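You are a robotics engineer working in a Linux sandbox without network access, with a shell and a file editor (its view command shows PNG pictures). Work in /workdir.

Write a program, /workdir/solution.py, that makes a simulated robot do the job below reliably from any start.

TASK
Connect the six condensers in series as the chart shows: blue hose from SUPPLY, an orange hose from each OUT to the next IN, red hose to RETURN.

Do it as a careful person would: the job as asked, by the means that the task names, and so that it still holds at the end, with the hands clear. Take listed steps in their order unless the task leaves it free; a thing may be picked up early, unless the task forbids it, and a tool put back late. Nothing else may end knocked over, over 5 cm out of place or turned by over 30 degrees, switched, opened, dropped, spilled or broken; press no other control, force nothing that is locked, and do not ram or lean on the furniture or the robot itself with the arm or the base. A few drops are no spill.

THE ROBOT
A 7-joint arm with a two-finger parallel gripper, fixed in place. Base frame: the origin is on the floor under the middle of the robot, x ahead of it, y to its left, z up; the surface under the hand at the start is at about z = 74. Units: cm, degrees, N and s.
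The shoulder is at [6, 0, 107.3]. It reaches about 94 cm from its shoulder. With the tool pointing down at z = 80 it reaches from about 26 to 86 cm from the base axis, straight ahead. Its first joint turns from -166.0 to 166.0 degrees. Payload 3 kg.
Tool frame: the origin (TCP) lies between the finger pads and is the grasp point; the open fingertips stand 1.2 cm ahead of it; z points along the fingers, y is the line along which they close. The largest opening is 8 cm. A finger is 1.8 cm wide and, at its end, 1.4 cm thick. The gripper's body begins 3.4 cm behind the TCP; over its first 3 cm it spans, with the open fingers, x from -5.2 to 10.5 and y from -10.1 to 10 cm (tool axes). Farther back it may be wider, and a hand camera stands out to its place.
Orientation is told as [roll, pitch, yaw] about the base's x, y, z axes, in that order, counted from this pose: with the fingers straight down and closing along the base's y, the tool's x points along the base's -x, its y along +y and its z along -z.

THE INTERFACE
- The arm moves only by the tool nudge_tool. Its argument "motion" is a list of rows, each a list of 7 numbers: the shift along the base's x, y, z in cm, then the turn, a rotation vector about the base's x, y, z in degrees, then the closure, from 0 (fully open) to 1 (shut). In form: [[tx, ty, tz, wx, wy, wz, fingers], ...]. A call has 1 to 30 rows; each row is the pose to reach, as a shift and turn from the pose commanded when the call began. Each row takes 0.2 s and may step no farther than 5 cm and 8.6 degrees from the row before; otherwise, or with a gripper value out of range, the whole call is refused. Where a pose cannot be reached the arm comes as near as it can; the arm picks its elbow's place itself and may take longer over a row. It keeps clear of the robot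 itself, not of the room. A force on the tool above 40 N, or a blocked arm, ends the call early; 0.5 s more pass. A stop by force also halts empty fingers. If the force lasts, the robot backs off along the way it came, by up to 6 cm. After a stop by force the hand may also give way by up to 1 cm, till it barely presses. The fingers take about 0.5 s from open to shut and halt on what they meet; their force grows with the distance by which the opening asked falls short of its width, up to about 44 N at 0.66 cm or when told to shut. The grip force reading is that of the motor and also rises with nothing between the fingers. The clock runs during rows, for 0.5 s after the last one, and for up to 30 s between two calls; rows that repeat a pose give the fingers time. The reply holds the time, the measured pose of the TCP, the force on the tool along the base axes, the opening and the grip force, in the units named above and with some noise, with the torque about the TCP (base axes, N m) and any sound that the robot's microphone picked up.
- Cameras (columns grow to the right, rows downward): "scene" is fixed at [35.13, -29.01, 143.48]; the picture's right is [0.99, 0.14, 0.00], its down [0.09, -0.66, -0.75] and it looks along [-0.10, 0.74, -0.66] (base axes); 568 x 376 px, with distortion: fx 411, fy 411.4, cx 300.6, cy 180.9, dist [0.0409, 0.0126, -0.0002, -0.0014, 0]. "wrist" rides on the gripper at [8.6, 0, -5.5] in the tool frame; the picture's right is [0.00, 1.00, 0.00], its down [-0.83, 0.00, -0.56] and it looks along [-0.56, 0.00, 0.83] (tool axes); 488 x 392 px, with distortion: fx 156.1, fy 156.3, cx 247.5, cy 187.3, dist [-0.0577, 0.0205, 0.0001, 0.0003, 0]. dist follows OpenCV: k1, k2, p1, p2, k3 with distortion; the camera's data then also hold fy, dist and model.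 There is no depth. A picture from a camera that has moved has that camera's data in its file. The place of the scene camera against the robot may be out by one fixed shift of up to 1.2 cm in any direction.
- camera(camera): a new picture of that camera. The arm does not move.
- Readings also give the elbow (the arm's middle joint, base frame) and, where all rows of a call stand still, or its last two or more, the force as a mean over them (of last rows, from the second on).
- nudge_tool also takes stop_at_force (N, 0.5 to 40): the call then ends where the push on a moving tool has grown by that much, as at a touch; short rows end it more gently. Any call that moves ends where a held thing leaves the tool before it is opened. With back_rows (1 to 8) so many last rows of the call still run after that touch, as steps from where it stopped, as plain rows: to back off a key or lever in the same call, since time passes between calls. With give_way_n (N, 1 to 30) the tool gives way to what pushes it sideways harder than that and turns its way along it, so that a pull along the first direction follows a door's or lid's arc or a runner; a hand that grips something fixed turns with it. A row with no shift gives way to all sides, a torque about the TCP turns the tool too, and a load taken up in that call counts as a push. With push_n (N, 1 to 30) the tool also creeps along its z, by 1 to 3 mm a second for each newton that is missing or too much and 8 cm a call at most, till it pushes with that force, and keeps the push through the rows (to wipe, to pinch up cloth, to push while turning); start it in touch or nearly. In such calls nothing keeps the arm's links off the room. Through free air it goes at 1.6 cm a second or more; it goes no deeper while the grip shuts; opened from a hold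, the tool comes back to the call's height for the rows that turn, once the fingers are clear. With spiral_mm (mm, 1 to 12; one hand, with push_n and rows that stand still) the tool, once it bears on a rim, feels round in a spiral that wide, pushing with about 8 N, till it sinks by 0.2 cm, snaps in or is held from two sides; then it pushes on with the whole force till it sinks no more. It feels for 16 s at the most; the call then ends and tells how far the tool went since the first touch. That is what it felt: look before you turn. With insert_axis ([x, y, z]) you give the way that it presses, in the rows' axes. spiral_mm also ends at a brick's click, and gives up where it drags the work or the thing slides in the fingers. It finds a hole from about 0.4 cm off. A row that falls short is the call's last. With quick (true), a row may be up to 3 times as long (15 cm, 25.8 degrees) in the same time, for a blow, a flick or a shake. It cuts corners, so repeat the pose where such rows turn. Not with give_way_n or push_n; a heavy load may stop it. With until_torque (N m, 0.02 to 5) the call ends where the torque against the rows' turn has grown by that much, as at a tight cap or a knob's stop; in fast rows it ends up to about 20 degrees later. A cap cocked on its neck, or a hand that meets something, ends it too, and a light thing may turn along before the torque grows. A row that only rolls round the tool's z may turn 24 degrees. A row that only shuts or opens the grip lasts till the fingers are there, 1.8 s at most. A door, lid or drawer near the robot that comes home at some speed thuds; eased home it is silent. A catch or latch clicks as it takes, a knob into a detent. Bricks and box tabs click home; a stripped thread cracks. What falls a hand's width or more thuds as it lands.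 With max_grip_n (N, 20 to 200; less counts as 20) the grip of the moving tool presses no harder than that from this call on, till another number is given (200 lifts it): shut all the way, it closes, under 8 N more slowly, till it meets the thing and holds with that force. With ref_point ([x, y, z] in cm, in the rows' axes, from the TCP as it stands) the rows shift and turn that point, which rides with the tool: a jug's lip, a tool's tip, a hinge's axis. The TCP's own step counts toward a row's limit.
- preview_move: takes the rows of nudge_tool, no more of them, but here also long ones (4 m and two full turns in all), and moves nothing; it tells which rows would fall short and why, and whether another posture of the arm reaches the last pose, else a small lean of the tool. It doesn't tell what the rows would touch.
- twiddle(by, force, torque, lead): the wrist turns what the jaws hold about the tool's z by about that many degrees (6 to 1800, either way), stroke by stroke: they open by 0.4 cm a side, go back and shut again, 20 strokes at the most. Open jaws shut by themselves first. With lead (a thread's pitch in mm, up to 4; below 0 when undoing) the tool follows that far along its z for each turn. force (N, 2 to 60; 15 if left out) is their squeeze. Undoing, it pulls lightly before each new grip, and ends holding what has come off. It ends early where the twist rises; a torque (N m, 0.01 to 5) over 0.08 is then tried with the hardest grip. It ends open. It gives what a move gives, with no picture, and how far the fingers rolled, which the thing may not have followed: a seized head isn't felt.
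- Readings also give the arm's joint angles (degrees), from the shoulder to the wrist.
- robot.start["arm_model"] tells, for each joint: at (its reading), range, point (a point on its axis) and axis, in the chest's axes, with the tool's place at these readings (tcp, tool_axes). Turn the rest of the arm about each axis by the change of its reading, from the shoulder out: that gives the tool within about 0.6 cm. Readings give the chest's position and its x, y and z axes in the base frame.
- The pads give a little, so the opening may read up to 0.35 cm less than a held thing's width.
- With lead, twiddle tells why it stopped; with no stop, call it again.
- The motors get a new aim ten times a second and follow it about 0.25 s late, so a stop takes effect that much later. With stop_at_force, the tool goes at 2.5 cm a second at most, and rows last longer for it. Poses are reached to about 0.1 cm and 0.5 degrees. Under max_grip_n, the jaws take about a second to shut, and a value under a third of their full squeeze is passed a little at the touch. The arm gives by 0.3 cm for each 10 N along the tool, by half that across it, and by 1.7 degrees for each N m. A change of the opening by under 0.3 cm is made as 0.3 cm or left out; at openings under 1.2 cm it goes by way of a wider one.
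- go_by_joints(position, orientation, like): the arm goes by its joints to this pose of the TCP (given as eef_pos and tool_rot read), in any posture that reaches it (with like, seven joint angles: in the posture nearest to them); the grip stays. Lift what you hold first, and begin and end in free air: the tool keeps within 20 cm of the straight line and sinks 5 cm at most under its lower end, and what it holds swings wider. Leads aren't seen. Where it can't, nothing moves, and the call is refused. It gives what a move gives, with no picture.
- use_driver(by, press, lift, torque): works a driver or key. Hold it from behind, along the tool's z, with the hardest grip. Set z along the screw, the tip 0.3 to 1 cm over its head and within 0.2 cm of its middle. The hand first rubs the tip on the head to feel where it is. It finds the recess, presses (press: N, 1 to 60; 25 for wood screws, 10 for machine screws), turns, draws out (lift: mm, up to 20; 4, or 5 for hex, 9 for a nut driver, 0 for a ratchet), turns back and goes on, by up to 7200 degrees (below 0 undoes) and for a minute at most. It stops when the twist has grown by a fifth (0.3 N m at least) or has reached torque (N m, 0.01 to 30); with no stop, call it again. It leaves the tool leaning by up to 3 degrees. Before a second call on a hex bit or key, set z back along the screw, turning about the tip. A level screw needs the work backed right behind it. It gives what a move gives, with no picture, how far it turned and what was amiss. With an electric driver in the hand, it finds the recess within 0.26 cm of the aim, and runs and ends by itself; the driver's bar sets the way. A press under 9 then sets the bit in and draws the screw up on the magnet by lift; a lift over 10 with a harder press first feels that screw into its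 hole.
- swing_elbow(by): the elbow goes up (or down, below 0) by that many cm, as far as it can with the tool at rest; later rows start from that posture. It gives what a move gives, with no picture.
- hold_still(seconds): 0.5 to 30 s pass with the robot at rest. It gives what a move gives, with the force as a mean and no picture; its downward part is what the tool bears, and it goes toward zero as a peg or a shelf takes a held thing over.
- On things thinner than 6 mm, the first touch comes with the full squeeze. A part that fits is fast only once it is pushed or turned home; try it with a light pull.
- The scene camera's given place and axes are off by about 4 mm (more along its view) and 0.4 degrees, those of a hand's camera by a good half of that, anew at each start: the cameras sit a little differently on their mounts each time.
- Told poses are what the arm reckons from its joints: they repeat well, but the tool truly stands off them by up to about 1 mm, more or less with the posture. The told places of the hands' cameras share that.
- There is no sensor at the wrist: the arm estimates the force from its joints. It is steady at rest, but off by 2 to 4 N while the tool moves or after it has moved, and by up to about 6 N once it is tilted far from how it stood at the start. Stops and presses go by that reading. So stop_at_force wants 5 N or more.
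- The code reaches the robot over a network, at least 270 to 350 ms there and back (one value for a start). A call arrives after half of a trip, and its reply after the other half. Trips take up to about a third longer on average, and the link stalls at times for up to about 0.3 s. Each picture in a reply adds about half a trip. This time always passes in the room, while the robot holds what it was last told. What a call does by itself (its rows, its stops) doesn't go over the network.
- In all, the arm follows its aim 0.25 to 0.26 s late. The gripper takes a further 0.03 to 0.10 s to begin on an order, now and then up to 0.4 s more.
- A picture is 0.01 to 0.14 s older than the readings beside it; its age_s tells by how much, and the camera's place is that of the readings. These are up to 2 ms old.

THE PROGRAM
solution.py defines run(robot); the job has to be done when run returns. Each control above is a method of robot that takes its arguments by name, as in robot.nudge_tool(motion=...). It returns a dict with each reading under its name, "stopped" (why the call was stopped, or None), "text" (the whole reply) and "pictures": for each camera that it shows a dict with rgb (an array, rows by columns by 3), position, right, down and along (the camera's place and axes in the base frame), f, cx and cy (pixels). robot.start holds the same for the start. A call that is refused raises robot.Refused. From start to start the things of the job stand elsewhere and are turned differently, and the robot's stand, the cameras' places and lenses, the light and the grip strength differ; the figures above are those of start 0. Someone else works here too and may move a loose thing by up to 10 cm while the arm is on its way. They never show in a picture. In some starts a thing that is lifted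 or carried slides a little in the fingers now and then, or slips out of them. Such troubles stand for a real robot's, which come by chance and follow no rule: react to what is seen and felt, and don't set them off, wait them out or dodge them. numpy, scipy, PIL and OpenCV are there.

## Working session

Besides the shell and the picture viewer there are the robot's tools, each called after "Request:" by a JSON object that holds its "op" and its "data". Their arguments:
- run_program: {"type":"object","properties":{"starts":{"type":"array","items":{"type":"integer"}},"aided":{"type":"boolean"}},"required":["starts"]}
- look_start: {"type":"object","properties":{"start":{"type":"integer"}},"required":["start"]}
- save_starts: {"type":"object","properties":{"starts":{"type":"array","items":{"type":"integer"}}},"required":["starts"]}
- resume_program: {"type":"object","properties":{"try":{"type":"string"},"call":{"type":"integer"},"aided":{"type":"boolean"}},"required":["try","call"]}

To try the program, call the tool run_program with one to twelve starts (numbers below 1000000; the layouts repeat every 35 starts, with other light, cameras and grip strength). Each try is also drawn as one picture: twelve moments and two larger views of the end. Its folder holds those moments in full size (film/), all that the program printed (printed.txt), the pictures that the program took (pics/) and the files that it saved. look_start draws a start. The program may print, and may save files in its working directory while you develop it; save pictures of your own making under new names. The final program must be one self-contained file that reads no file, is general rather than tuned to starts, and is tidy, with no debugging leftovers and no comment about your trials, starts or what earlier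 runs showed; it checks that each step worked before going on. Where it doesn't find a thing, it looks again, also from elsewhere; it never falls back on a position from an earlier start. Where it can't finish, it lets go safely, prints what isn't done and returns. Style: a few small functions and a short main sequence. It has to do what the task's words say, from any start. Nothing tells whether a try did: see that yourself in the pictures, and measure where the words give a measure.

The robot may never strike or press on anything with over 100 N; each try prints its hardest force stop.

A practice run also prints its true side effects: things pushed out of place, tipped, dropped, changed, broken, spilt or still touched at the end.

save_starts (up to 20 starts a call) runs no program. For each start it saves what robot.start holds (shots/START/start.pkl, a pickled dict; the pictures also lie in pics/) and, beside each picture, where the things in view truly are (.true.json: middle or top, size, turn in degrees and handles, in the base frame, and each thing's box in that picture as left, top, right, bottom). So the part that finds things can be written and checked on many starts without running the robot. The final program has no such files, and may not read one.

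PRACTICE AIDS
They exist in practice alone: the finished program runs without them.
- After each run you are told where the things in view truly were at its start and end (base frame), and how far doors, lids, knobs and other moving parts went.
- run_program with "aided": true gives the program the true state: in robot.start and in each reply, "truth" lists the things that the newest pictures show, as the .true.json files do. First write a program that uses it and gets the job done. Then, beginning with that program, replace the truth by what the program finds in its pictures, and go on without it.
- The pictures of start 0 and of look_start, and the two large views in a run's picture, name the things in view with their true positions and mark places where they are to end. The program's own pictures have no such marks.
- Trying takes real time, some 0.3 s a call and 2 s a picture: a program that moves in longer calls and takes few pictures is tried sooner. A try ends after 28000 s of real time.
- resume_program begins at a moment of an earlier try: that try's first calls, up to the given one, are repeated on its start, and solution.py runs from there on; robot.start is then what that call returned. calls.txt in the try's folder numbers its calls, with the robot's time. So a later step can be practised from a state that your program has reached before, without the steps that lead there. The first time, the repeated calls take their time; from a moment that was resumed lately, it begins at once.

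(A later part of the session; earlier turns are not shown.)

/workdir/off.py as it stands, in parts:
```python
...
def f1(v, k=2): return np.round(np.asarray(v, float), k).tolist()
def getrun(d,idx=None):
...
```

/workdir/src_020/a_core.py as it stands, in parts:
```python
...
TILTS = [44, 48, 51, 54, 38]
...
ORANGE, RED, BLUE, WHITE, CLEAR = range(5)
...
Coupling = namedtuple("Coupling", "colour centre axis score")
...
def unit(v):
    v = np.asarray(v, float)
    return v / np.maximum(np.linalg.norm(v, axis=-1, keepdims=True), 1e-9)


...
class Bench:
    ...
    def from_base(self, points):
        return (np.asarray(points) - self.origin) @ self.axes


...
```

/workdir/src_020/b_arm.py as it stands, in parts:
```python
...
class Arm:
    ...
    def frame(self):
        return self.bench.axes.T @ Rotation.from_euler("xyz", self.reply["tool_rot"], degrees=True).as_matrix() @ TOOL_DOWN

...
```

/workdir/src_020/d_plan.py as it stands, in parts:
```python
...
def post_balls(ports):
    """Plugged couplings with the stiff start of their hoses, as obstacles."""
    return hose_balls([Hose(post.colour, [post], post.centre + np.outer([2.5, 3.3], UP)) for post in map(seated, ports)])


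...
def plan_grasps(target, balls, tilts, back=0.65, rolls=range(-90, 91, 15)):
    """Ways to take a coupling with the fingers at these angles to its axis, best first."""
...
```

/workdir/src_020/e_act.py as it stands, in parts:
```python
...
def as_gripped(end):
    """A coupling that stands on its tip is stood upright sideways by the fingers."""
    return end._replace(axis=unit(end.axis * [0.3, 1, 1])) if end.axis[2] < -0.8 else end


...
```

```bash
cd /workdir && python sm.py 020; cat sm.py pv.sh
```

```text
== 0
 L0@124 g13(0.77)H p1.S c(1.4,-6.4,-2.9|0.74) g21(0.35) c(2.8,-5.2,-2.8|0.8) g27(0.86)H.S
 L2@640 g36(0.86) D42 D48 D54 D72 D84 END@1900
== 1
 L0@124 D12 D18 g25(0.78)H p1.S c(1.6,-4.4,-3.0|0.73) c(1.6,-4.5,-2.9|0.73) c(1.6,-4.5,-2.9|0.72) unplug!POP!thud g49(0.78)H p0.S c(1.8,-4.4,-2.8|0.73) c(1.7,-4.4,-2.8|0.71) c(1.7,-4.4,-2.8|0.72) unplug!POP D72 g79(0.8)H p0.S c(-0.2,-4.4,-3.2|0.88) c(-0.2,-4.4,-3.2|0.75) c(-0.2,-4.4,-3.2|0.76) unplug!POP p0.S c(0.6,-4.6,-3.3|0.77) c(0.6,-4.6,-3.3|0.79) c(0.6,-4.6,-3.3|0.8) unplug!POP END@1960
== 4
 L0@83 D12 g19(0.78)H p0.S c(-3.6,-2.0,0.5|0.59) g27(0.71)!40N c(-3.6,-2.0,0.5|0.59) g33(0.7) c(-3.6,-1.8,0.6|0.57) g39(0.73) unplug!POP p0.S c(-4.1,-2.8,-0.7|0.61)!40N g46(0.73) c(-4.0,-2.2,-0.6|0.56) c(-4.0,-2.2,-0.6|0.55) unplug!POP D62 g69(0.78)H p1. regripS c(-3.6,2.3,1.7|0.67) g77(0.77)H.............................. END@2030
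== 8
 L0@127 g13(0.76)H p0..S c(-3.7,-3.1,0.4|0.67) g21(0.67)!40NH.......... c(2.8,-4.0,-1.4|0.54) g30(0.39)H. regripS
 L2@766 D37 g44(0.86)H p2. regrip regripS unplug!POP p2. regrip regrip D65 g72(0.85)H END@1904
== 9
 L0@157 g13(0.77)H p0.S c(-3.5,-2.3,0.7|0.63) g21(0.77)H. regripS
 L2@499 D28 D34 D40 g47(0.85)H p3.S c(-3.7,-6.8,-2.9|0.66) c(-3.7,-6.8,-2.9|0.65) c(-3.7,-6.8,-2.9|0.65) unplug!POP p3.S c(-0.4,-5.5,-3.0|0.62) c(-0.3,-5.5,-3.0|0.61) c(-0.3,-5.5,-3.0|0.62) unplug!POP g87(0.78)H p3.S c(-0.3,-7.6,-2.8|0.73) END@1903
== 10
 L0@121 D12 D18 g25(0.78)HH p1.S c(-2.4,-4.5,-2.7|0.55) c(-2.4,-4.6,-2.7|0.56) c(-2.5,-4.6,-2.7|0.51) g44(0.72) unplug!POP p1.S c(-4.2,-5.2,-2.8|0.73) g51(0.77)H c(-4.5,-4.5,-2.8|0.73) g58(0.83) c(-4.8,-4.5,-2.8|0.72) g64(0.82)HH. regrip regrip.!40N regripS
 L2@1670 D75 D81 END@1954
== 11
 L0@125 g13(0.81)H p0.S c(-3.6,-2.4,0.6|0.67) g21(0.75)!slip c(-3.6,-1.8,0.6|0.64) g27(0.7) c(-3.6,-2.9,0.5|0.69) g33(0.72)H... regripS
 L2@679 D40 g47(0.88)H p2.S c(2.6,-3.9,0.8|0.82) g55(0.82)HS.!POP.S V65:#### lost[]
 L4@1220 g72(0.87)H p4.S c(1.2,-4.4,-2.8|0.88) g80(0.89)H.S
 L6@1592 D88 g95(0.88)H p6.S END@2011
== 12
 L0@127 D12 g19(0.77)H p1.S c(-0.8,-4.5,-2.8|0.78) g27(0.83)H.S
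 L2@650 g36(0.88)H p2.S c(-0.5,-4.5,-2.8|0.86) g44(0.85)H.S
 L4@964 D52 g59(0.88)H g67(0.88)H p4..S unplug!POP p4...S c(-6.2,0.3,3.5|0.55) END@1905
== 13
 L0@152 D12 g19(0.8)H p0.S c(0.4,-4.4,-2.8|0.77) g27(0.82)H.S
 L2@609 D35 g42(0.88)H p3.S unplug!POP p3.S unplug!POP g72(0.88)H p3.S unplug!POP p3.S END@1958
== 18
 L0@150 D12 g19(0.79)H p0.S unplug!POP p0....S unplug!POP fetch0 [] fetch5 [([-0.0, -4.0, 0.0], 0.8)] END@1947
== 20
 L0@121 g13(0.82)H p0.S c(-4.5,-1.4,-1.3|0.62) c(-4.5,-1.5,-1.3|0.61) c(-4.5,-1.4,-1.3|0.59) unplug!POP p0.S c(-4.2,-1.1,-2.1|0.6) c(-4.2,-1.0,-2.1|0.58) c(-4.1,-1.1,-2.1|0.58) unplug!POP D52 D58 D64 D70 D76 D82 g89(0.82)H p1!slip g97(0.79)H p1.S END@1914
== 22
 L0@151 D12 g19(0.8)H p0.S c(-3.5,-2.3,0.7|0.7) g27(0.79)!40N c(-3.5,-2.3,0.6|0.69) g33(0.8)H.S
 L2@662 g41(0.82) D47 g54(0.88)HH g63(0.71)HH p3. regrip fetch15 [([14.0, -1.0, 7.0], 0.98)] D79 g86(0.89)H p2. regrip END@1912
import sys,re,glob,ast
run=sys.argv[1]
for d in ([f'runs/{run}_start{s}' for s in sys.argv[2:]] or sorted(glob.glob(f'runs/{run}_start*'),key=lambda d:int(d.split('start')[1]))):
    print('==',d.split('start')[1],end=''); pic=0; wall=0; cand=[]; seats=[]
    def flush():
        global cand,seats
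        if seats: print(' V%s:%s'%(pic,''.join(seats)),end=''); seats=[]
        if cand: c=max(cand,key=lambda c:c[1]+.03*max(c[2],-3)); print(' c(%s|%s)'%(','.join(map(str,c[0])),c[1]),end=''); cand=[]
    for l in open(d+'/trace.txt'):
        if l.startswith('# seat'):
            m=re.match(r'# seat (\d+) (\[.*?\]) (\S+) (\S+)',l); o=eval(m[2]); s=float(m[4])
            seats.append('#' if s>(.58 if m[3]=='True' else .45) and sum(x*x for x in o)**.5<.3 else '.' if m[3]=='True' or s>.55 and o[2]>.45 else '?'); continue
        if l.startswith('# candidate'):
            m=re.match(r'# candidate (\[.*?\]) (\[.*?\]) (\S+) (\S+) (\S+)',l); m[5]=='True' and cand.append((eval(m[1]),float(m[3]),float(m[4]))); continue
        if l.startswith(('# found','# pair')): continue
        flush()
        if l.startswith('# pic'): pic=int(l.split()[2]); wall=l.split()[4]
        elif l.startswith('# LINK'): print('\n L%s@%s'%(l.split()[2],wall),end='')
        elif l.startswith('# drag'): print(' D%d'%pic,end='')
        elif l.startswith('# close'): print(' g%d(%s)'%(pic,l.split()[-1]),end='')
        elif l.startswith('# held'): print('H',end='')
        elif l.startswith('# poke'): print('.',end='')
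        elif l.startswith('# REPLUG'): print(' R',end='')
        elif l.startswith('# EV'): print(' '+l[5:].strip(),end='')
        elif l.startswith('t '):
            for k,v in (('snap','S'),('pop','!POP'),('thud','!thud'),('limit at 40','!40N'),('blocked','!blk'),('left the','!slip'),('slipped','!slip')):
                if k in l: print(v,end='')
    flush(); print(' END@%s'%wall)
# usage: pv.sh run start picfrom picto  - trace between pictures
sed -e 's/ q \[[^]]*\]//; s/, /,/g; s/np.float64//g; s/stopped in row \([0-9]*\): the force on the tool changed.*/STOP/' runs/$1_start$2/trace.txt | awk -v a=$3 -v b=$4 '/^# pic/{p=$3; if(p>=a&&p<=b)print "pic",p; next} p>=a&&p<=b' | grep -v "${SKIP:-^# found\|^# pair\|^# candidate}" | cut -c1-${W:-120}
```

```bash
cd /workdir && cat sv.py zp.py zc.py | head -80; sh pv.sh 020 1 25 46
```

```text
from off import *
ims=[]
for a in sys.argv[2:]:
    s,i=a.split('/')
    L,bench,view=getrun(f'runs/{sys.argv[1]}_start{s}')
    im=view(int(i)).picture['rgb'][:330].copy(); cv2.putText(im,a,(3,14),0,.5,(255,255,0),1); ims.append(im[::-1,::-1] if 0 else im)
save('v/a.png',grid(ims,3))
from off import *
# usage: zp.py run start/pic/port ... : zoomed port views pic..pic+5 with truth marks
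rows=[]
for a in sys.argv[2:]:
    s,i,port=map(int,a.split('/'))
    L,bench,view=getrun(f'runs/{sys.argv[1]}_start{s}')
    T=[t for t in truths(L,bench,range(i,i+5)) if abs(t[1][0]-PORTS[port])<12 and t[1][1]>-8 and t[0]=='orange']
    print(a,[(f1(t[1]-[PORTS[port],0,0],1),round(float(np.degrees(np.arccos(abs(t[2][2])))))) for t in T])
    for k in range(i,i+5):
        v=view(k); c=np.array([PORTS[port]+(-2 if port%2 else 2),0,3.]); p=v.pixels(c); sc=np.linalg.norm(v.eye-c)/156*22
        M=np.array([[-sc,0,150+sc*p[0]],[0,-sc,130+sc*p[1]]])
        im=cv2.warpAffine(v.picture['rgb'],M,(300,260),flags=cv2.INTER_CUBIC)
        for t in T:
            q=M@np.r_[v.pixels(t[1]),1]; cv2.circle(im,tuple(int(x) for x in q),2,(0,255,0),-1)
        cv2.putText(im,f'{s}/{k}',(3,14),0,.5,(255,255,0),1); rows.append(im)
save('v/a.png',grid(rows,5))
from off import *
# usage: zc.py run start/pic ... : pictures zoomed on the hand, upright, with truth marks
rows=[]
for a in sys.argv[2:]:
    s,i=map(int,a.split('/'))
    L,bench,view=getrun(f'runs/{sys.argv[1]}_start{s}')
    v=view(i); T=[t for t in truths(L,bench,[i]) if np.linalg.norm(t[1]-L[i]['at'])<9]
    print(a,f1(L[i]['at'],1),L[i]['gap'],[(f1(t[1],1),round(float(np.degrees(np.arccos(abs(t[2][2])))))) for t in T])
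    sc=1.6; M=np.array([[-sc,0,180+sc*247],[0,-sc,170+sc*235]])
    im=cv2.warpAffine(v.picture['rgb'],M,(360,320),flags=cv2.INTER_CUBIC)
    for t in T:
        q=M@np.r_[v.pixels(t[1]),1]; cv2.circle(im,tuple(int(x) for x in q),2,(0,255,0),-1)
    cv2.putText(im,a,(3,14),0,.5,(255,255,0),1); rows.append(im)
save('v/a.png',grid(rows,4))
pic 25
# close [16.68,-22.09,-4.08] [-0.17,-0.98,-0.07] -> [16.71,-22.07,-4.08] [-0.17,-0.98,-0.11] [16.73,-22.12,-3.89] 0.78
t 222.2 [16.81,-21.76,-1.4] e 0.06 0.3 F [1,-1,0] g 2.62 0  
t 223.6 [16.79,-21.65,-2.48] e 0.08 0.1 F [-1,-1,0] g 2.62 0  
t 226.9 [16.83,-21.4,-3.37] e 0.27 0.1 F [-1,-1,1] g 2.62 0  STOP
# touch 0.25
t 228.1 [16.82,-21.4,-3.28] e 0.02 0.1 F [-1,-1,0] g 2.62 0  
t 229.7 [16.82,-21.4,-3.28] e 0.00 0.0 F [-1,-1,0] g 1.19 20  
t 231.2 [16.82,-21.4,-3.28] e 0.00 0.0 F [-1,-1,0] g 1.16 35  
# held [0.01,-0.0,1.05] [0.69,0.0,0.72]
pic 26
# in hand [0.01,-0.0,1.05] [0.69,0.0,0.72] -> [-0.04,-0.02,1.12] 40.9 1.03
# EV p1
t 234.0 [16.78,-21.5,9.99] e 0.11 0.1 F [0,-2,-2] g 1.16 35  
t 238.4 [0.89,-14.21,13.8] e 0.07 0.3 F [0,-2,1] g 1.15 35  
t 242.0 [3.97,-2.73,4.34] e 0.07 0.1 F [-1,-3,-1] g 1.15 35  
t 243.6 [4.57,-0.69,4.33] e 0.10 0.1 F [-1,-2,0] g 1.15 35  
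pic 27
# in hand [-0.04,-0.02,1.12] [0.65,-0.0,0.76] -> [0.01,0.01,1.2] 41.86 1.1
t 245.2 [4.43,-0.77,3.99] e 0.11 0.6 F [-1,-2,0] g 1.15 35  
t 246.6 [4.43,-0.88,3.32] e 0.12 0.4 F [0,-2,-1] g 1.15 36  
t 249.4 [4.41,-0.85,2.69] e 0.47 0.4 F [0,0,10] g 1.15 34  
# poke [0.0,0.0,0.0] [-0.07,-0.04,-0.21]
t 251.8 [4.4,-0.85,2.01] e 0.02 0.1 F [0,-2,12] g 1.16 35 snap 
t 253.6 [4.4,-0.85,2.0] e 0.01 0.1 F [-1,-1,1] g 1.96 0  
t 256.4 [5.18,-0.56,1.37] e 0.39 0.6 F [1,-3,2] g 1.96 0  
t 258.0 [5.07,-0.6,1.4] e 0.12 0.5 F [-1,-4,3] g 1.2 20  
t 260.4 [4.45,-0.73,1.48] e 0.30 0.5 F [-4,-5,-4] g 1.2 20  
t 262.8 [4.45,-0.73,1.49] e 0.01 0.1 F [-1,-1,0] g 2.0 0  
t 265.6 [5.34,-0.33,1.93] e 0.33 0.3 F [0,-1,1] g 2.0 0  
t 267.2 [5.04,-0.49,1.94] e 0.34 0.3 F [-3,-5,2] g 1.23 18  
t 269.6 [4.52,-0.64,1.89] e 0.14 0.3 F [-5,-5,3] g 1.22 18  
t 271.2 [4.52,-0.64,1.9] e 0.01 0.1 F [0,-1,0] g 2.62 0  
t 272.6 [4.52,-0.64,1.9] e 0.00 0.0 F [0,-1,0] g 2.62 0  
t 274.6 [2.76,-8.07,2.94] e 0.38 0.5 F [-1,0,0] g 2.62 0  
t 277.3 [-9.67,-10.53,7.41] e 0.09 0.4 F [0,-2,0] g 1.32 0  
t 278.5 [-9.67,-10.53,7.51] e 0.03 0.3 F [0,-2,-1] g 1.32 0  
pic 28
t 280.6 [-1.3,-10.43,7.61] e 0.13 0.3 F [-1,-2,1] g 1.32 0  
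pic 29
t 282.7 [7.06,-10.52,7.42] e 0.09 0.3 F [0,-3,0] g 1.32 0  
pic 30
t 284.8 [15.28,-10.55,7.46] e 0.09 0.2 F [-1,-1,0] g 1.32 0  
pic 31
t 287.3 [8.35,-10.45,13.07] e 0.09 0.1 F [0,-1,0] g 1.32 0  
pic 32
t 296.5 [-8.65,-10.5,7.52] e 0.02 0.2 F [0,-2,-1] g 1.32 0  
t 297.7 [-8.61,-10.47,7.5] e 0.05 0.2 F [0,-2,-1] g 1.32 0  
pic 33
t 299.8 [-0.34,-10.56,7.47] e 0.07 0.3 F [-1,-2,0] g 1.32 0  
pic 34
t 301.9 [8.08,-10.48,7.51] e 0.07 0.3 F [-1,-2,-1] g 1.32 0  
pic 35
t 303.9 [16.32,-10.44,7.51] e 0.06 0.3 F [-2,-2,-1] g 1.32 0  
pic 36
t 306.4 [9.32,-10.52,12.95] e 0.06 0.5 F [0,-1,0] g 1.32 0  
pic 37
t 315.0 [-7.62,-10.54,7.55] e 0.07 0.4 F [1,-1,0] g 1.32 0  
t 316.2 [-7.63,-10.46,7.46] e 0.06 0.2 F [1,0,0] g 1.32 0  
pic 38
t 318.3 [0.65,-10.53,7.55] e 0.07 0.3 F [-1,-2,0] g 1.32 0  
pic 39
t 320.4 [8.97,-10.5,7.48] e 0.05 0.1 F [0,-2,0] g 1.32 0  
pic 40
t 322.4 [17.46,-10.54,7.43] e 0.13 0.1 F [-2,-2,0] g 1.32 0  
pic 41
t 324.9 [10.3,-10.42,13.06] e 0.11 0.1 F [-1,0,0] g 1.32 0  
pic 42
# EV unplug
t 333.4 [4.74,-7.33,1.75] e 0.07 0.2 F [-1,-2,0] g 2.62 0  
t 335.0 [4.61,-2.12,1.75] e 0.10 0.2 F [-2,-3,0] g 2.62 0  
t 336.4 [4.77,-0.78,1.76] e 0.12 0.1 F [-2,-2,1] g 2.63 0  
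t 337.6 [4.66,-0.38,1.77] e 0.11 0.0 F [-1,-4,1] g 2.63 0  
t 343.4 [4.41,-0.39,1.82] e 0.25 0.5 F [-5,-2,1] g 1.63 18  
t 347.8 [4.67,-0.36,10.73] e 0.27 0.6 F [0,-1,-2] g 1.52 35 pop 
t 350.2 [4.76,-13.95,11.93] e 0.12 0.1 F [-2,-1,-1] g 1.52 35  
t 354.4 [16.62,-18.38,2.54] e 0.07 0.4 F [-2,-1,0] g 1.51 35  
t 358.1 [16.71,-20.96,-2.84] e 0.77 0.4 F [-2,0,3] g 1.51 35  STOP
t 359.5 [16.69,-21.05,-2.86] e 0.09 0.4 F [-2,-1,-1] g 2.51 1  
t 361.7 [16.69,-21.07,5.09] e 0.05 0.1 F [-1,-1,-2] g 2.51 0  
t 364.7 [-5.08,-14.04,13.04] e 0.10 0.5 F [-1,-1,0] g 1.29 0 thud 
t 365.9 [-4.96,-13.99,13.03] e 0.05 0.3 F [-1,0,0] g 1.29 0  
pic 43
t 368.2 [7.03,-17.0,12.9] e 0.10 0.2 F [-1,-2,1] g 1.29 0  
pic 44
t 370.4 [18.97,-14.01,13.02] e 0.04 0.5 F [-1,0,0] g 1.29 0  
pic 45
t 372.7 [30.97,-16.99,13.0] e 0.03 0.5 F [-2,-1,0] g 1.29 0  
pic 46
t 375.0 [43.04,-14.03,13.03] e 0.06 0.2 F [-1,-1,-1] g 1.29 0  
```

```bash
cd /workdir && cat off.py | head -60; grep -n "candidate\|short" runs/020_start1/trace.txt | head -30; python zp.py 020 1/28/1 1/52/0 4/22/0 10/28/1
```

```text
import sys,pickle,glob,os,time
from lib import load,save,grid
for f in sorted(glob.glob('src/[a-y]_*.py')): exec(open(f).read())
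def trace(*a): pass
def keep(*a): pass
def note(*a): pass
def f1(v, k=2): return np.round(np.asarray(v, float), k).tolist()
def getrun(d,idx=None):
    L=pickle.load(open(d+'/log.pkl','rb'))
    fs=sorted(glob.glob(d+'/pics/*wrist.png'),key=lambda f:int(os.path.basename(f).split('_')[0]))
    fs=fs[-len(L):] if len(fs)>len(L) else fs
    bench=Bench(L[-1]['origin'],L[-1]['yaw']); mount=L[-1]['mount']
    def view(i):
        b0=Bench(L[i]['origin'],L[i]['yaw'])
        v=View(load(fs[i]),bench,mount)
        v.hide_hand(bench.from_base(b0.to_base(L[i]['at'])),bench.axes.T@b0.axes@L[i]['frame'],L[i]['gap']) if hasattr(v,'hide_hand') else None
        return v
    return L,bench,view
def truths(L,bench,idx):
    out=[]
    for i in idx:
        col=None
        for t in L[i]['truth'] or []:
            if t['name']!='hose coupling': col=t['name'].split()[0]; continue
            c=bench.from_base(t['centre']); h=np.radians(t['yaw']-90); ti=np.radians(t['tilt'])
            d=np.array([np.cos(h)*np.sin(ti),np.sin(h)*np.sin(ti),np.cos(ti)])@bench.axes
            out=[o for o in out if np.linalg.norm(o[1]-c)>.5]+[(col,c,d)]
    return out
233:# candidate [1.6, -4.4, -3.0] [0.4, 0.0, -0.9] 0.73 -0.3 True
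250:# candidate [1.6, -4.5, -2.9] [0.4, 0.0, -0.9] 0.73 -0.28 True
267:# candidate [1.6, -4.5, -2.9] [0.4, 0.1, -0.9] 0.72 -0.24 True
379:# candidate [1.8, -4.4, -2.8] [-0.1, 0.1, -1.0] 0.73 -7.75 True
398:# candidate [1.7, -4.4, -2.8] [-0.1, 0.0, -1.0] 0.71 -0.22 True
416:# candidate [1.7, -4.4, -2.8] [-0.1, 0.0, -1.0] 0.72 -7.33 True
609:# candidate [-0.2, -4.4, -3.2] [0.7, -0.0, -0.7] 0.88 -9.13 True
610:# candidate [-1.4, 1.7, 1.7] [0.3, 0.4, -0.9] 0.69 -3.07 True
611:# candidate [-2.0, 3.2, 1.8] [0.3, 0.2, -0.9] 0.59 -5.33 True
612:# candidate [0.6, -5.3, -1.5] [-0.7, 0.2, -0.6] 0.52 -2.23 True
629:# candidate [-0.2, -4.4, -3.2] [0.7, 0.0, -0.7] 0.75 -0.16 True
647:# candidate [-0.2, -4.4, -3.2] [0.7, 0.0, -0.7] 0.76 -0.15 True
692:# candidate [0.6, -4.6, -3.3] [0.7, -0.2, -0.7] 0.77 -0.15 True
709:# candidate [0.6, -4.6, -3.3] [0.7, -0.2, -0.7] 0.79 -0.16 True
728:# candidate [0.6, -4.6, -3.3] [0.7, -0.2, -0.7] 0.8 -0.15 True
1/28/1 []
1/52/0 []
4/22/0 []
10/28/1 []
```

View /workdir/v/a.png

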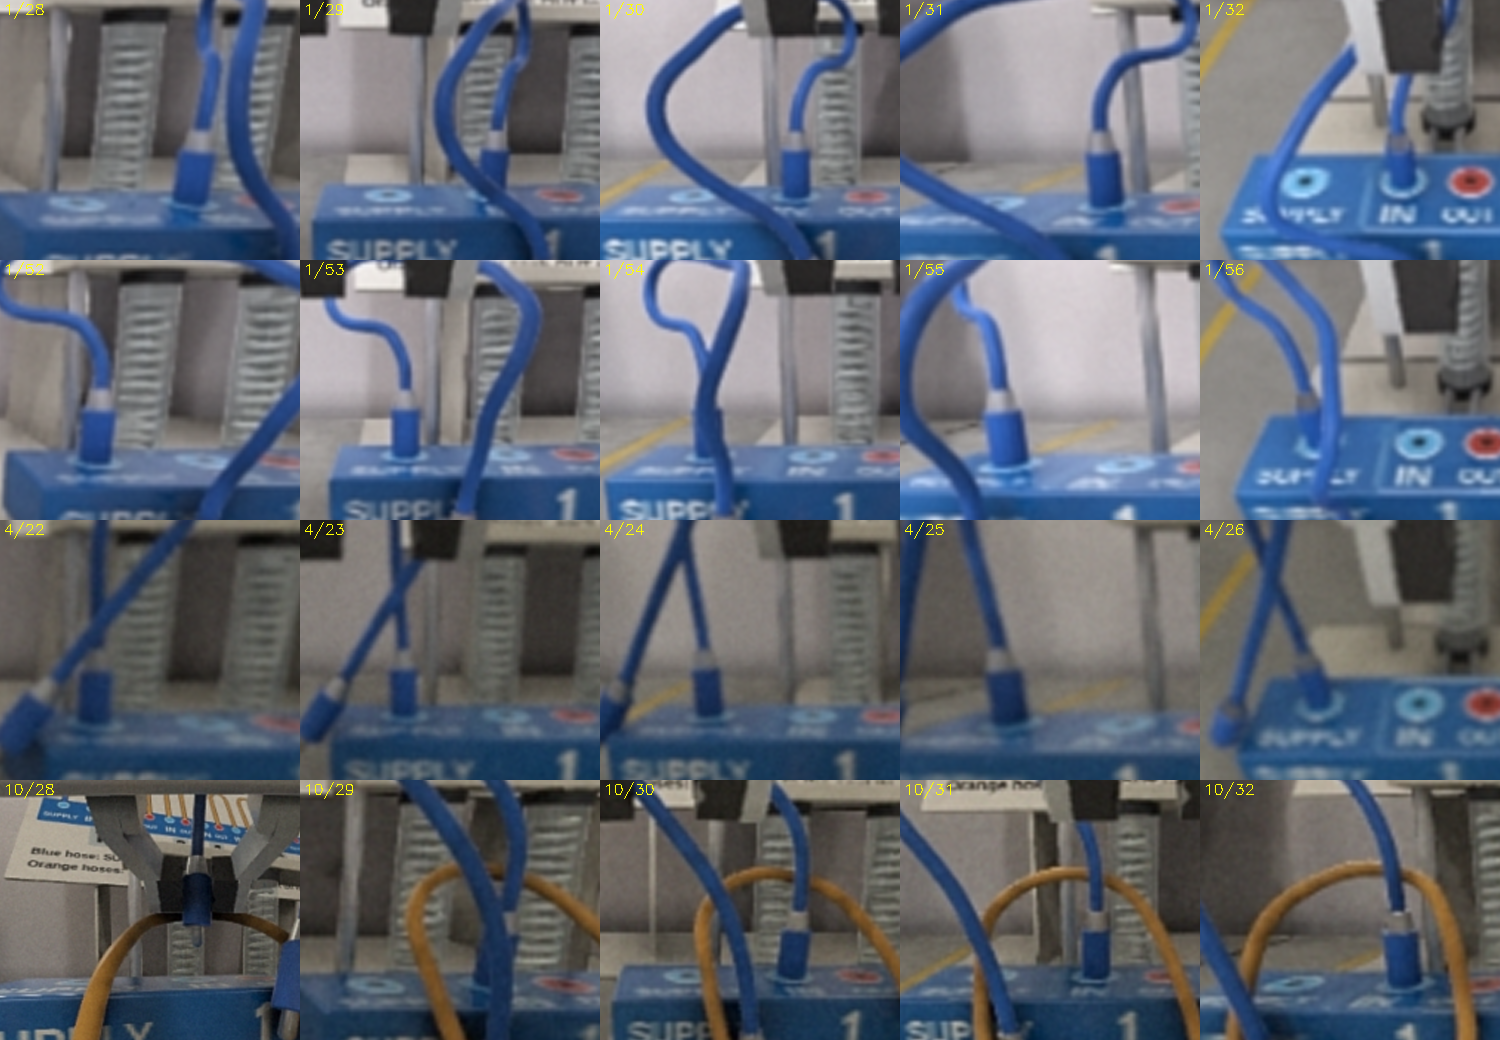

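```bash
cd /workdir && cat > t17.py <<'E'
from off import *
for c,a,p in (([4.7+1.6,-4.4,-3.0],[0.4,0,-0.9],1),([1.8,-4.4,-2.8],[-0.1,0.1,-1],0),([-.2,-4.4,-3.2],[.7,0,-.7],0),([-4.5,-1.4,-1.3],[-.3,0,-.9],0)):
    e=as_gripped(Coupling(BLUE,np.array(c),unit(a),.7))
    G=plan_grasps(e,post_balls([p]),TILTS)
    print(c,len(G),[(f1(g.cost),f1(g.frame[:,2]),f1(g.point)) for g in G[:24:3]][:3])
E
python t17.py; grep -n "candidate\|short\|grasp" runs/020_start9/trace.txt | cut -c1-200 | tail -22;  grep -n "candidate\|short\|grasp" runs/020_start20/trace.txt | cut -c1-200 | head -22
```

```text
[6.300000000000001, -4.4, -3.0] 4 [(0.73, [-0.03, 0.6, -0.8], [6.4, -5.23, -2.33]), (0.83, [-0.03, 0.6, -0.8], [6.06, -5.3, -2.38])]
[1.8, -4.4, -2.8] 0 []
[-0.2, -4.4, -3.2] 0 []
[-4.5, -1.4, -1.3] 0 []
68:# grasp 0.22 [13.2, -19.51, -3.25] [-0.09, -0.66, -0.75] [0.0, 0.01, -1.0] 2.6 True
125:# candidate [-3.5, -2.3, 0.7] [-0.6, 0.2, -0.8] 0.63 -0.71 True
126:# grasp 0.24 [-3.57, -3.11, 1.36] [-0.08, 0.7, -0.71] [0.51, 0.83, -0.21] 2.6 True
349:# grasp 0.59 [19.18, -17.9, -3.28] [0.51, -0.47, -0.72] [0.13, -0.06, -0.99] 2.6 True
413:# candidate [-9.2, -7.7, -4.1] [-0.6, -0.8, 0.1] 0.69 -11.95 False
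414:# candidate [-3.7, -6.8, -2.9] [0.1, 0.2, -1.0] 0.66 -0.12 True
440:# candidate [-9.2, -7.8, -4.0] [-0.6, -0.8, 0.1] 0.78 -12.06 False
441:# candidate [-3.7, -6.8, -2.9] [0.1, 0.2, -1.0] 0.65 -0.1 True
464:# candidate [-9.2, -7.8, -4.0] [-0.6, -0.8, 0.1] 0.84 -12.24 False
465:# candidate [-3.7, -6.8, -2.9] [0.1, 0.3, -1.0] 0.65 -0.12 True
515:# candidate [-9.3, -7.7, -4.1] [-0.7, -0.7, -0.0] 0.72 -7.71 False
516:# candidate [-0.4, -5.5, -3.0] [-0.1, 0.5, -0.9] 0.62 -0.13 True
540:# candidate [-9.2, -7.8, -4.1] [-0.6, -0.8, 0.1] 0.74 -7.75 False
541:# candidate [-0.3, -5.5, -3.0] [-0.1, 0.5, -0.9] 0.61 -0.14 True
563:# candidate [-9.2, -7.7, -4.1] [-0.6, -0.8, 0.1] 0.83 -7.88 False
564:# candidate [-0.3, -5.5, -3.0] [-0.1, 0.5, -0.9] 0.62 -0.13 True
622:# grasp 0.18 [17.46, -21.06, -2.54] [0.31, 0.01, -0.95] [-0.27, 0.52, -0.81] 2.6 True
686:# candidate [-9.2, -7.8, -4.0] [-0.6, -0.8, 0.1] 0.84 -22.16 False
687:# candidate [-0.3, -7.6, -2.8] [-0.1, 0.1, -1.0] 0.73 -0.12 True
65:# grasp 0.23 [17.1, -16.55, -3.23] [0.12, -0.68, -0.73] [0.01, -0.02, -1.0] 2.6 True
125:# candidate [-4.5, -1.4, -1.3] [-0.5, 0.2, -0.8] 0.62 -0.11 True
126:# candidate [-3.4, 2.5, -2.3] [-0.5, 0.3, -0.8] 0.54 -10.35 True
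148:# candidate [-4.5, -1.5, -1.3] [-0.5, 0.2, -0.8] 0.61 -0.11 True
168:# candidate [-4.5, -1.4, -1.3] [-0.5, 0.2, -0.8] 0.59 -0.11 True
214:# candidate [-4.2, -1.1, -2.1] [-0.2, 0.2, -0.9] 0.6 -0.1 True
215:# candidate [-3.6, 1.0, -3.0] [-0.3, 0.0, -1.0] 0.56 -0.52 True
233:# candidate [-4.2, -1.0, -2.1] [-0.2, 0.2, -1.0] 0.58 -0.11 True
234:# candidate [-3.7, 1.1, -3.1] [-0.3, 0.0, -1.0] 0.55 -0.5 True
253:# candidate [-4.1, -1.1, -2.1] [-0.3, 0.3, -0.9] 0.58 -0.1 True
638:# grasp 1.22 [10.87, -20.97, -2.88] [-0.16, -0.6, -0.78] [0.21, -0.15, -0.97] 2.6 True
696:# grasp 0.26 [10.83, -22.69, -3.26] [-0.12, -0.68, -0.72] [-0.01, -0.03, -1.0] 2.6 True
```

```bash
cd /workdir && sh pv.sh 020 4 19 28; cat > sp.py <<'E'
from off import *
# spin of the couplings near the ports over time
L,bench,view=getrun(f'runs/{sys.argv[1]}_start{sys.argv[2]}')
for i in range(int(sys.argv[3]),int(sys.argv[4])+1):
    out=[]
    for t in L[i]['truth'] or []:
        if t['name']=='hose coupling':
            c=bench.from_base(t['centre'])
            if c[1]>-9 or c[2]>-2: out.append((f1(c,1),round(t['yaw']-bench.yaw),round(t['tilt'])))
    print(i,L[i]['t'],f1(L[i]['at'],1),out)
E
python sp.py 020 4 20 28
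```

```text
pic 19
# close [13.11,-28.3,-4.03] [-0.11,-0.99,-0.02] -> [13.13,-28.31,-4.12] [-0.12,-0.99,-0.03] [13.12,-28.33,-3.84] 0.78
t 160.8 [13.23,-27.69,-1.44] e 0.07 0.2 F [1,3,0] g 2.62 0  
t 162.2 [13.17,-27.72,-2.56] e 0.07 0.1 F [0,2,-1] g 2.62 0  
t 165.1 [13.19,-27.77,-3.35] e 0.38 0.1 F [-1,3,0] g 2.62 0  STOP
# touch 0.13
t 166.3 [13.19,-27.8,-3.25] e 0.03 0.0 F [-1,3,-1] g 2.62 0  
t 168.1 [13.2,-27.8,-3.26] e 0.01 0.0 F [-1,3,-1] g 1.2 17  
t 169.1 [13.2,-27.8,-3.27] e 0.01 0.0 F [-1,3,-1] g 1.15 42  
# held [-0.23,0.0,0.97] [0.69,0.0,0.72]
pic 20
# in hand [-0.23,0.0,0.97] [0.69,0.0,0.72] -> [-0.3,0.09,1.02] 42.1 1.03
# EV p0
t 171.9 [13.23,-27.8,10.01] e 0.03 0.1 F [0,4,-2] g 1.15 43  
t 176.0 [9.61,-11.29,13.56] e 0.09 0.6 F [0,-1,-1] g 1.15 42  
t 179.7 [1.96,-2.22,4.09] e 0.06 0.1 F [-1,0,0] g 1.15 42  
t 181.3 [0.69,-0.62,4.08] e 0.04 0.1 F [-1,0,0] g 1.15 42  
pic 21
# in hand [-0.3,0.09,1.02] [0.67,-0.0,0.74] -> [-0.35,0.14,1.0] 42.45 1.1
t 183.1 [0.68,-0.66,3.45] e 0.08 0.2 F [-1,1,0] g 1.15 42  
t 184.5 [0.83,-0.69,3.05] e 0.11 0.2 F [-1,2,1] g 1.15 42  
t 187.4 [0.73,-0.64,2.27] e 0.34 0.2 F [0,-1,7] g 1.16 42  
# poke [0.0,0.0,0.0] [-0.01,0.02,-0.23]
t 189.8 [0.74,-0.65,2.0] e 0.43 0.4 F [-2,-4,17] g 1.16 42  
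t 192.0 [0.72,-0.66,1.56] e 0.11 0.1 F [-2,-6,18] g 1.16 42 snap 
# push 0.65 1.56
t 193.2 [0.71,-0.65,1.57] e 0.75 0.4 F [-3,-2,4] g 1.16 42  
t 195.1 [0.71,-0.65,1.56] e 0.01 0.0 F [0,0,1] g 1.96 0  
t 197.9 [-0.04,-0.66,1.66] e 0.12 0.6 F [-1,-2,2] g 1.96 0  
t 199.5 [-0.04,-0.66,1.69] e 0.03 0.2 F [-1,-2,2] g 1.22 16  
t 201.9 [0.53,-0.51,1.69] e 0.13 0.3 F [2,2,1] g 1.18 19  
t 203.7 [0.53,-0.51,1.69] e 0.00 0.2 F [-1,0,1] g 1.98 0  
t 206.6 [-0.22,-0.65,1.74] e 0.11 0.4 F [-1,0,2] g 1.98 0  
t 208.4 [-0.08,-0.68,1.77] e 0.14 0.3 F [0,-1,2] g 1.22 17  
t 211.0 [0.49,-0.46,1.76] e 0.08 0.5 F [1,1,1] g 1.22 18  
t 212.8 [0.5,-0.47,1.76] e 0.01 0.2 F [-2,1,1] g 2.62 0  
t 214.2 [0.5,-0.47,1.76] e 0.00 0.0 F [-3,1,1] g 2.62 0  
t 216.4 [5.32,-6.52,2.91] e 0.27 0.1 F [-3,0,0] g 2.62 0  
t 219.6 [-9.65,-10.46,7.61] e 0.12 0.4 F [-2,0,1] g 1.45 0  
t 220.8 [-9.64,-10.5,7.41] e 0.09 0.3 F [-1,-1,1] g 1.45 0  
pic 22
t 222.9 [-1.3,-10.54,7.51] e 0.04 0.4 F [-1,0,1] g 1.45 0  
pic 23
t 225.1 [7.03,-10.47,7.44] e 0.07 0.1 F [-3,0,1] g 1.45 0  
pic 24
t 227.2 [15.41,-10.53,7.6] e 0.12 0.2 F [-2,-2,0] g 1.45 0  
pic 25
t 229.8 [8.27,-10.51,12.93] e 0.11 0.2 F [-1,0,0] g 1.45 0  
pic 26
# grasp 0.12 [-3.89,-2.87,1.1] [0.17,0.74,-0.65] [0.43,0.9,0.07] 2.6 True
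t 240.3 [-6.81,-9.11,0.58] e 0.10 0.4 F [-2,-2,2] g 2.54 0  
t 241.9 [-5.23,-5.59,0.93] e 0.08 0.2 F [-3,-1,1] g 2.54 0  
pic 27
# close [-3.63,-1.97,0.53] [-0.52,0.14,-0.84] -> [-3.62,-1.96,0.55] [-0.53,0.17,-0.83] [-3.57,-1.88,0.52] 0.71
t 244.0 [-4.69,-4.53,0.87] e 0.06 0.1 F [-3,0,2] g 2.54 0  
t 245.5 [-4.17,-3.8,0.98] e 0.38 0.0 F [-1,-1,1] g 2.54 0  stopped in row 3: the force on the tool passed its limit at 4
t 246.9 [-4.2,-3.81,0.98] e 0.03 0.0 F [-2,-1,1] g 2.54 0  
t 249.1 [-7.62,-10.91,0.27] e 0.11 0.1 F [-1,1,2] g 2.54 0  
t 250.7 [-8.74,-10.54,7.46] e 0.11 0.1 F [-2,0,1] g 1.44 0  
t 251.9 [-8.64,-10.48,7.47] e 0.03 0.1 F [-2,-1,2] g 1.44 0  
pic 28
t 254.1 [-0.31,-10.55,7.57] e 0.09 0.1 F [-2,0,1] g 1.44 0  
20 169.1 [13.2, -27.8, -3.3] []
21 181.3 [0.7, -0.6, 4.1] [([-2.7, -3.6, 1.1], 39, 12), ([0.1, 0.1, 3.5], 40, 4)]
22 220.8 [-9.6, -10.5, 7.4] [([-3.5, -1.9, 0.5], 133, 33), ([0.0, 0.1, 1.1], 141, 3)]
23 222.9 [-1.3, -10.5, 7.5] [([-3.5, -1.9, 0.5], 133, 33), ([0.0, 0.1, 1.1], 141, 3)]
24 225.1 [7.0, -10.5, 7.4] [([-3.5, -1.9, 0.5], 133, 33), ([0.0, 0.1, 1.1], 141, 3)]
25 227.2 [15.4, -10.5, 7.6] [([-3.5, -1.9, 0.5], 133, 33), ([0.0, 0.1, 1.1], 141, 3)]
26 229.8 [8.3, -10.5, 12.9] [([-3.5, -1.9, 0.5], 133, 33), ([0.0, 0.1, 1.1], 141, 3)]
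27 241.9 [-5.2, -5.6, 0.9] [([-3.5, -1.9, 0.5], 133, 33), ([0.0, 0.1, 1.1], 141, 3)]
28 251.9 [-8.6, -10.5, 7.5] [([-3.5, -1.9, 0.5], 133, 33), ([0.0, 0.1, 1.1], 141, 3)]
```

```bash
cd /workdir && python sp.py 020 13 43 49; python sp.py 020 12 68 75;  python sp.py 020 18 20 27; python sp.py 020 8 45 52; python sv.py 020 13/44 13/46 13/49 12/69 12/71 12/74 18/21 18/23 18/26 8/46 8/48 8/51
```

```text
43 405.0 [19.6, -15.8, -3.3] [([4.6, 0.1, 0.9], 129, 1), ([-0.0, 0.2, 1.0], 123, 1)]
44 417.9 [11.5, -0.8, 4.4] [([4.7, 0.2, 0.9], 130, 1), ([-0.0, 0.2, 1.0], 123, 1), ([11.7, -0.1, 3.5], -27, 2), ([15.6, 2.4, 3.6], 31, 8)]
45 458.8 [-2.2, -10.5, 7.5] [([4.7, 0.2, 0.9], 130, 2), ([-0.0, 0.2, 1.0], 123, 2), ([11.7, 0.1, 1.0], -2, 4), ([15.7, 2.5, 1.0], 25, 11)]
46 461.2 [6.2, -10.5, 7.5] [([4.7, 0.2, 0.9], 130, 2), ([-0.0, 0.2, 1.0], 123, 2), ([11.7, 0.1, 1.0], -2, 4), ([15.7, 2.5, 1.0], 25, 11)]
47 463.6 [14.4, -10.5, 7.4] [([4.7, 0.2, 0.9], 130, 2), ([-0.0, 0.2, 1.0], 123, 2), ([11.7, 0.1, 1.0], -2, 4), ([15.7, 2.5, 1.0], 25, 11)]
48 465.9 [22.9, -10.5, 7.6] [([4.7, 0.2, 0.9], 130, 2), ([-0.0, 0.2, 1.0], 123, 2), ([11.7, 0.1, 1.0], -2, 4), ([15.7, 2.5, 1.0], 25, 11)]
49 468.6 [15.7, -10.5, 13.0] [([4.7, 0.2, 0.9], 130, 2), ([-0.0, 0.2, 1.0], 123, 2), ([11.7, 0.1, 1.0], -2, 4), ([15.7, 2.5, 1.0], 25, 11)]
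68 621.0 [19.8, -17.3, -3.3] [([4.8, 0.2, 1.1], -112, 4), ([0.2, 0.1, 0.9], 224, 0), ([11.8, 0.2, 0.9], 125, 4), ([8.0, 0.2, 1.0], 113, 2)]
69 633.3 [15.5, -0.6, 4.2] [([4.8, 0.2, 1.1], -112, 4), ([0.2, 0.1, 0.9], 224, 0), ([11.9, 0.2, 1.0], 124, 3), ([8.0, 0.2, 1.0], 113, 2), ([14.7, -1.0, 1.5], 14, 37), ([14.9, 0.2, 3.6], 36, 2)]
70 676.2 [4.8, -10.5, 7.6] [([4.8, 0.2, 1.1], -112, 3), ([0.2, 0.1, 0.9], 224, 1), ([11.8, 0.2, 1.1], 129, 4), ([8.0, 0.2, 1.0], 113, 2), ([12.2, 3.6, -1.1], 110, 37), ([14.9, 0.2, 1.0], 115, 4)]
71 678.5 [13.1, -10.5, 7.5] [([4.8, 0.2, 1.1], -112, 3), ([0.2, 0.1, 0.9], 224, 1), ([11.8, 0.2, 1.1], 129, 4), ([8.0, 0.2, 1.0], 113, 2), ([12.2, 3.6, -1.1], 110, 37), ([14.9, 0.2, 1.0], 115, 4)]
72 680.7 [21.5, -10.5, 7.5] [([4.8, 0.2, 1.1], -112, 3), ([0.2, 0.1, 0.9], 224, 1), ([11.8, 0.2, 1.1], 129, 4), ([8.0, 0.2, 1.0], 113, 2), ([12.2, 3.6, -1.1], 110, 37), ([14.9, 0.2, 1.0], 115, 4)]
73 683.0 [29.8, -10.5, 7.5] [([4.8, 0.2, 1.1], -112, 3), ([0.2, 0.1, 0.9], 224, 1), ([11.8, 0.2, 1.1], 129, 4), ([8.0, 0.2, 1.0], 113, 2), ([12.2, 3.6, -1.1], 110, 37), ([14.9, 0.2, 1.0], 115, 4)]
74 685.6 [22.8, -10.5, 13.0] [([4.8, 0.2, 1.1], -112, 3), ([0.2, 0.1, 0.9], 224, 1), ([11.8, 0.2, 1.1], 129, 4), ([8.0, 0.2, 1.0], 113, 2), ([12.2, 3.6, -1.1], 110, 37), ([14.9, 0.2, 1.0], 115, 4)]
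75 700.9 [6.8, -10.4, 7.5] [([4.8, 0.2, 1.1], -112, 3), ([0.2, 0.1, 0.9], 224, 1), ([11.8, 0.2, 1.1], 129, 4), ([8.0, 0.2, 1.0], 113, 2), ([12.2, 3.6, -1.1], 110, 37), ([14.9, 0.2, 1.0], 115, 4)]
20 171.7 [17.2, -14.7, -3.3] []
21 184.1 [0.5, -0.8, 4.3] [([-1.1, -4.0, -0.7], 44, 10), ([-0.1, -0.0, 3.4], 40, 1)]
22 222.9 [-9.6, -10.5, 7.5] [([0.1, -4.4, -2.9], 132, 13), ([-0.1, 0.1, 1.0], 140, 1)]
23 225.0 [-1.3, -10.5, 7.5] [([0.1, -4.4, -2.9], 132, 13), ([-0.1, 0.1, 1.0], 140, 1)]
24 227.1 [7.0, -10.5, 7.5] [([0.1, -4.4, -2.9], 132, 13), ([-0.1, 0.1, 1.0], 140, 1)]
25 229.2 [15.4, -10.5, 7.5] [([0.1, -4.4, -2.9], 132, 13), ([-0.1, 0.1, 1.0], 140, 1)]
26 231.8 [8.3, -10.5, 13.0] [([0.1, -4.4, -2.9], 132, 13), ([-0.1, 0.1, 1.0], 140, 1)]
27 247.2 [-7.7, -10.6, 7.5] [([0.1, -4.4, -2.9], 132, 13), ([-0.1, 0.1, 1.0], 140, 1)]
45 493.1 [7.8, -15.8, -3.3] [([4.9, -0.1, 0.9], 149, 1), ([0.2, -0.0, 1.0], 138, 2)]
46 506.2 [8.6, -0.6, 4.5] [([4.9, -0.1, 0.9], 149, 1), ([0.2, -0.0, 1.0], 138, 2), ([6.4, -1.5, 1.9], 65, 23), ([8.0, 0.2, 3.3], 33, 2)]
47 588.1 [-2.1, -10.5, 7.6] [([4.9, -0.2, 1.0], 149, 0), ([0.2, -0.0, 1.0], 138, 2), ([4.9, 1.7, 1.1], 42, 31), ([8.0, -0.0, 1.0], 100, 6)]
48 590.5 [6.2, -10.4, 7.5] [([4.9, -0.2, 1.0], 149, 0), ([0.2, -0.0, 1.0], 138, 2), ([4.9, 1.7, 1.1], 42, 31), ([8.0, -0.0, 1.0], 100, 6)]
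49 592.8 [14.4, -10.6, 7.5] [([4.9, -0.2, 1.0], 149, 0), ([0.2, -0.0, 1.0], 138, 2), ([4.9, 1.7, 1.1], 42, 31), ([8.0, -0.0, 1.0], 100, 6)]
50 595.2 [22.9, -10.5, 7.5] [([4.9, -0.2, 1.0], 149, 0), ([0.2, -0.0, 1.0], 138, 2), ([4.9, 1.7, 1.1], 42, 31), ([8.0, -0.0, 1.0], 100, 6)]
51 598.7 [15.7, -10.5, 13.0] [([4.9, -0.2, 1.0], 149, 0), ([0.2, -0.0, 1.0], 138, 2), ([4.9, 1.7, 1.1], 42, 31), ([8.0, -0.0, 1.0], 100, 6)]
52 612.9 [-0.2, -10.4, 7.5] [([4.9, -0.2, 1.0], 149, 0), ([0.2, -0.0, 1.0], 138, 2), ([4.9, 1.7, 1.1], 42, 31), ([8.0, -0.0, 1.0], 100, 6)]
```

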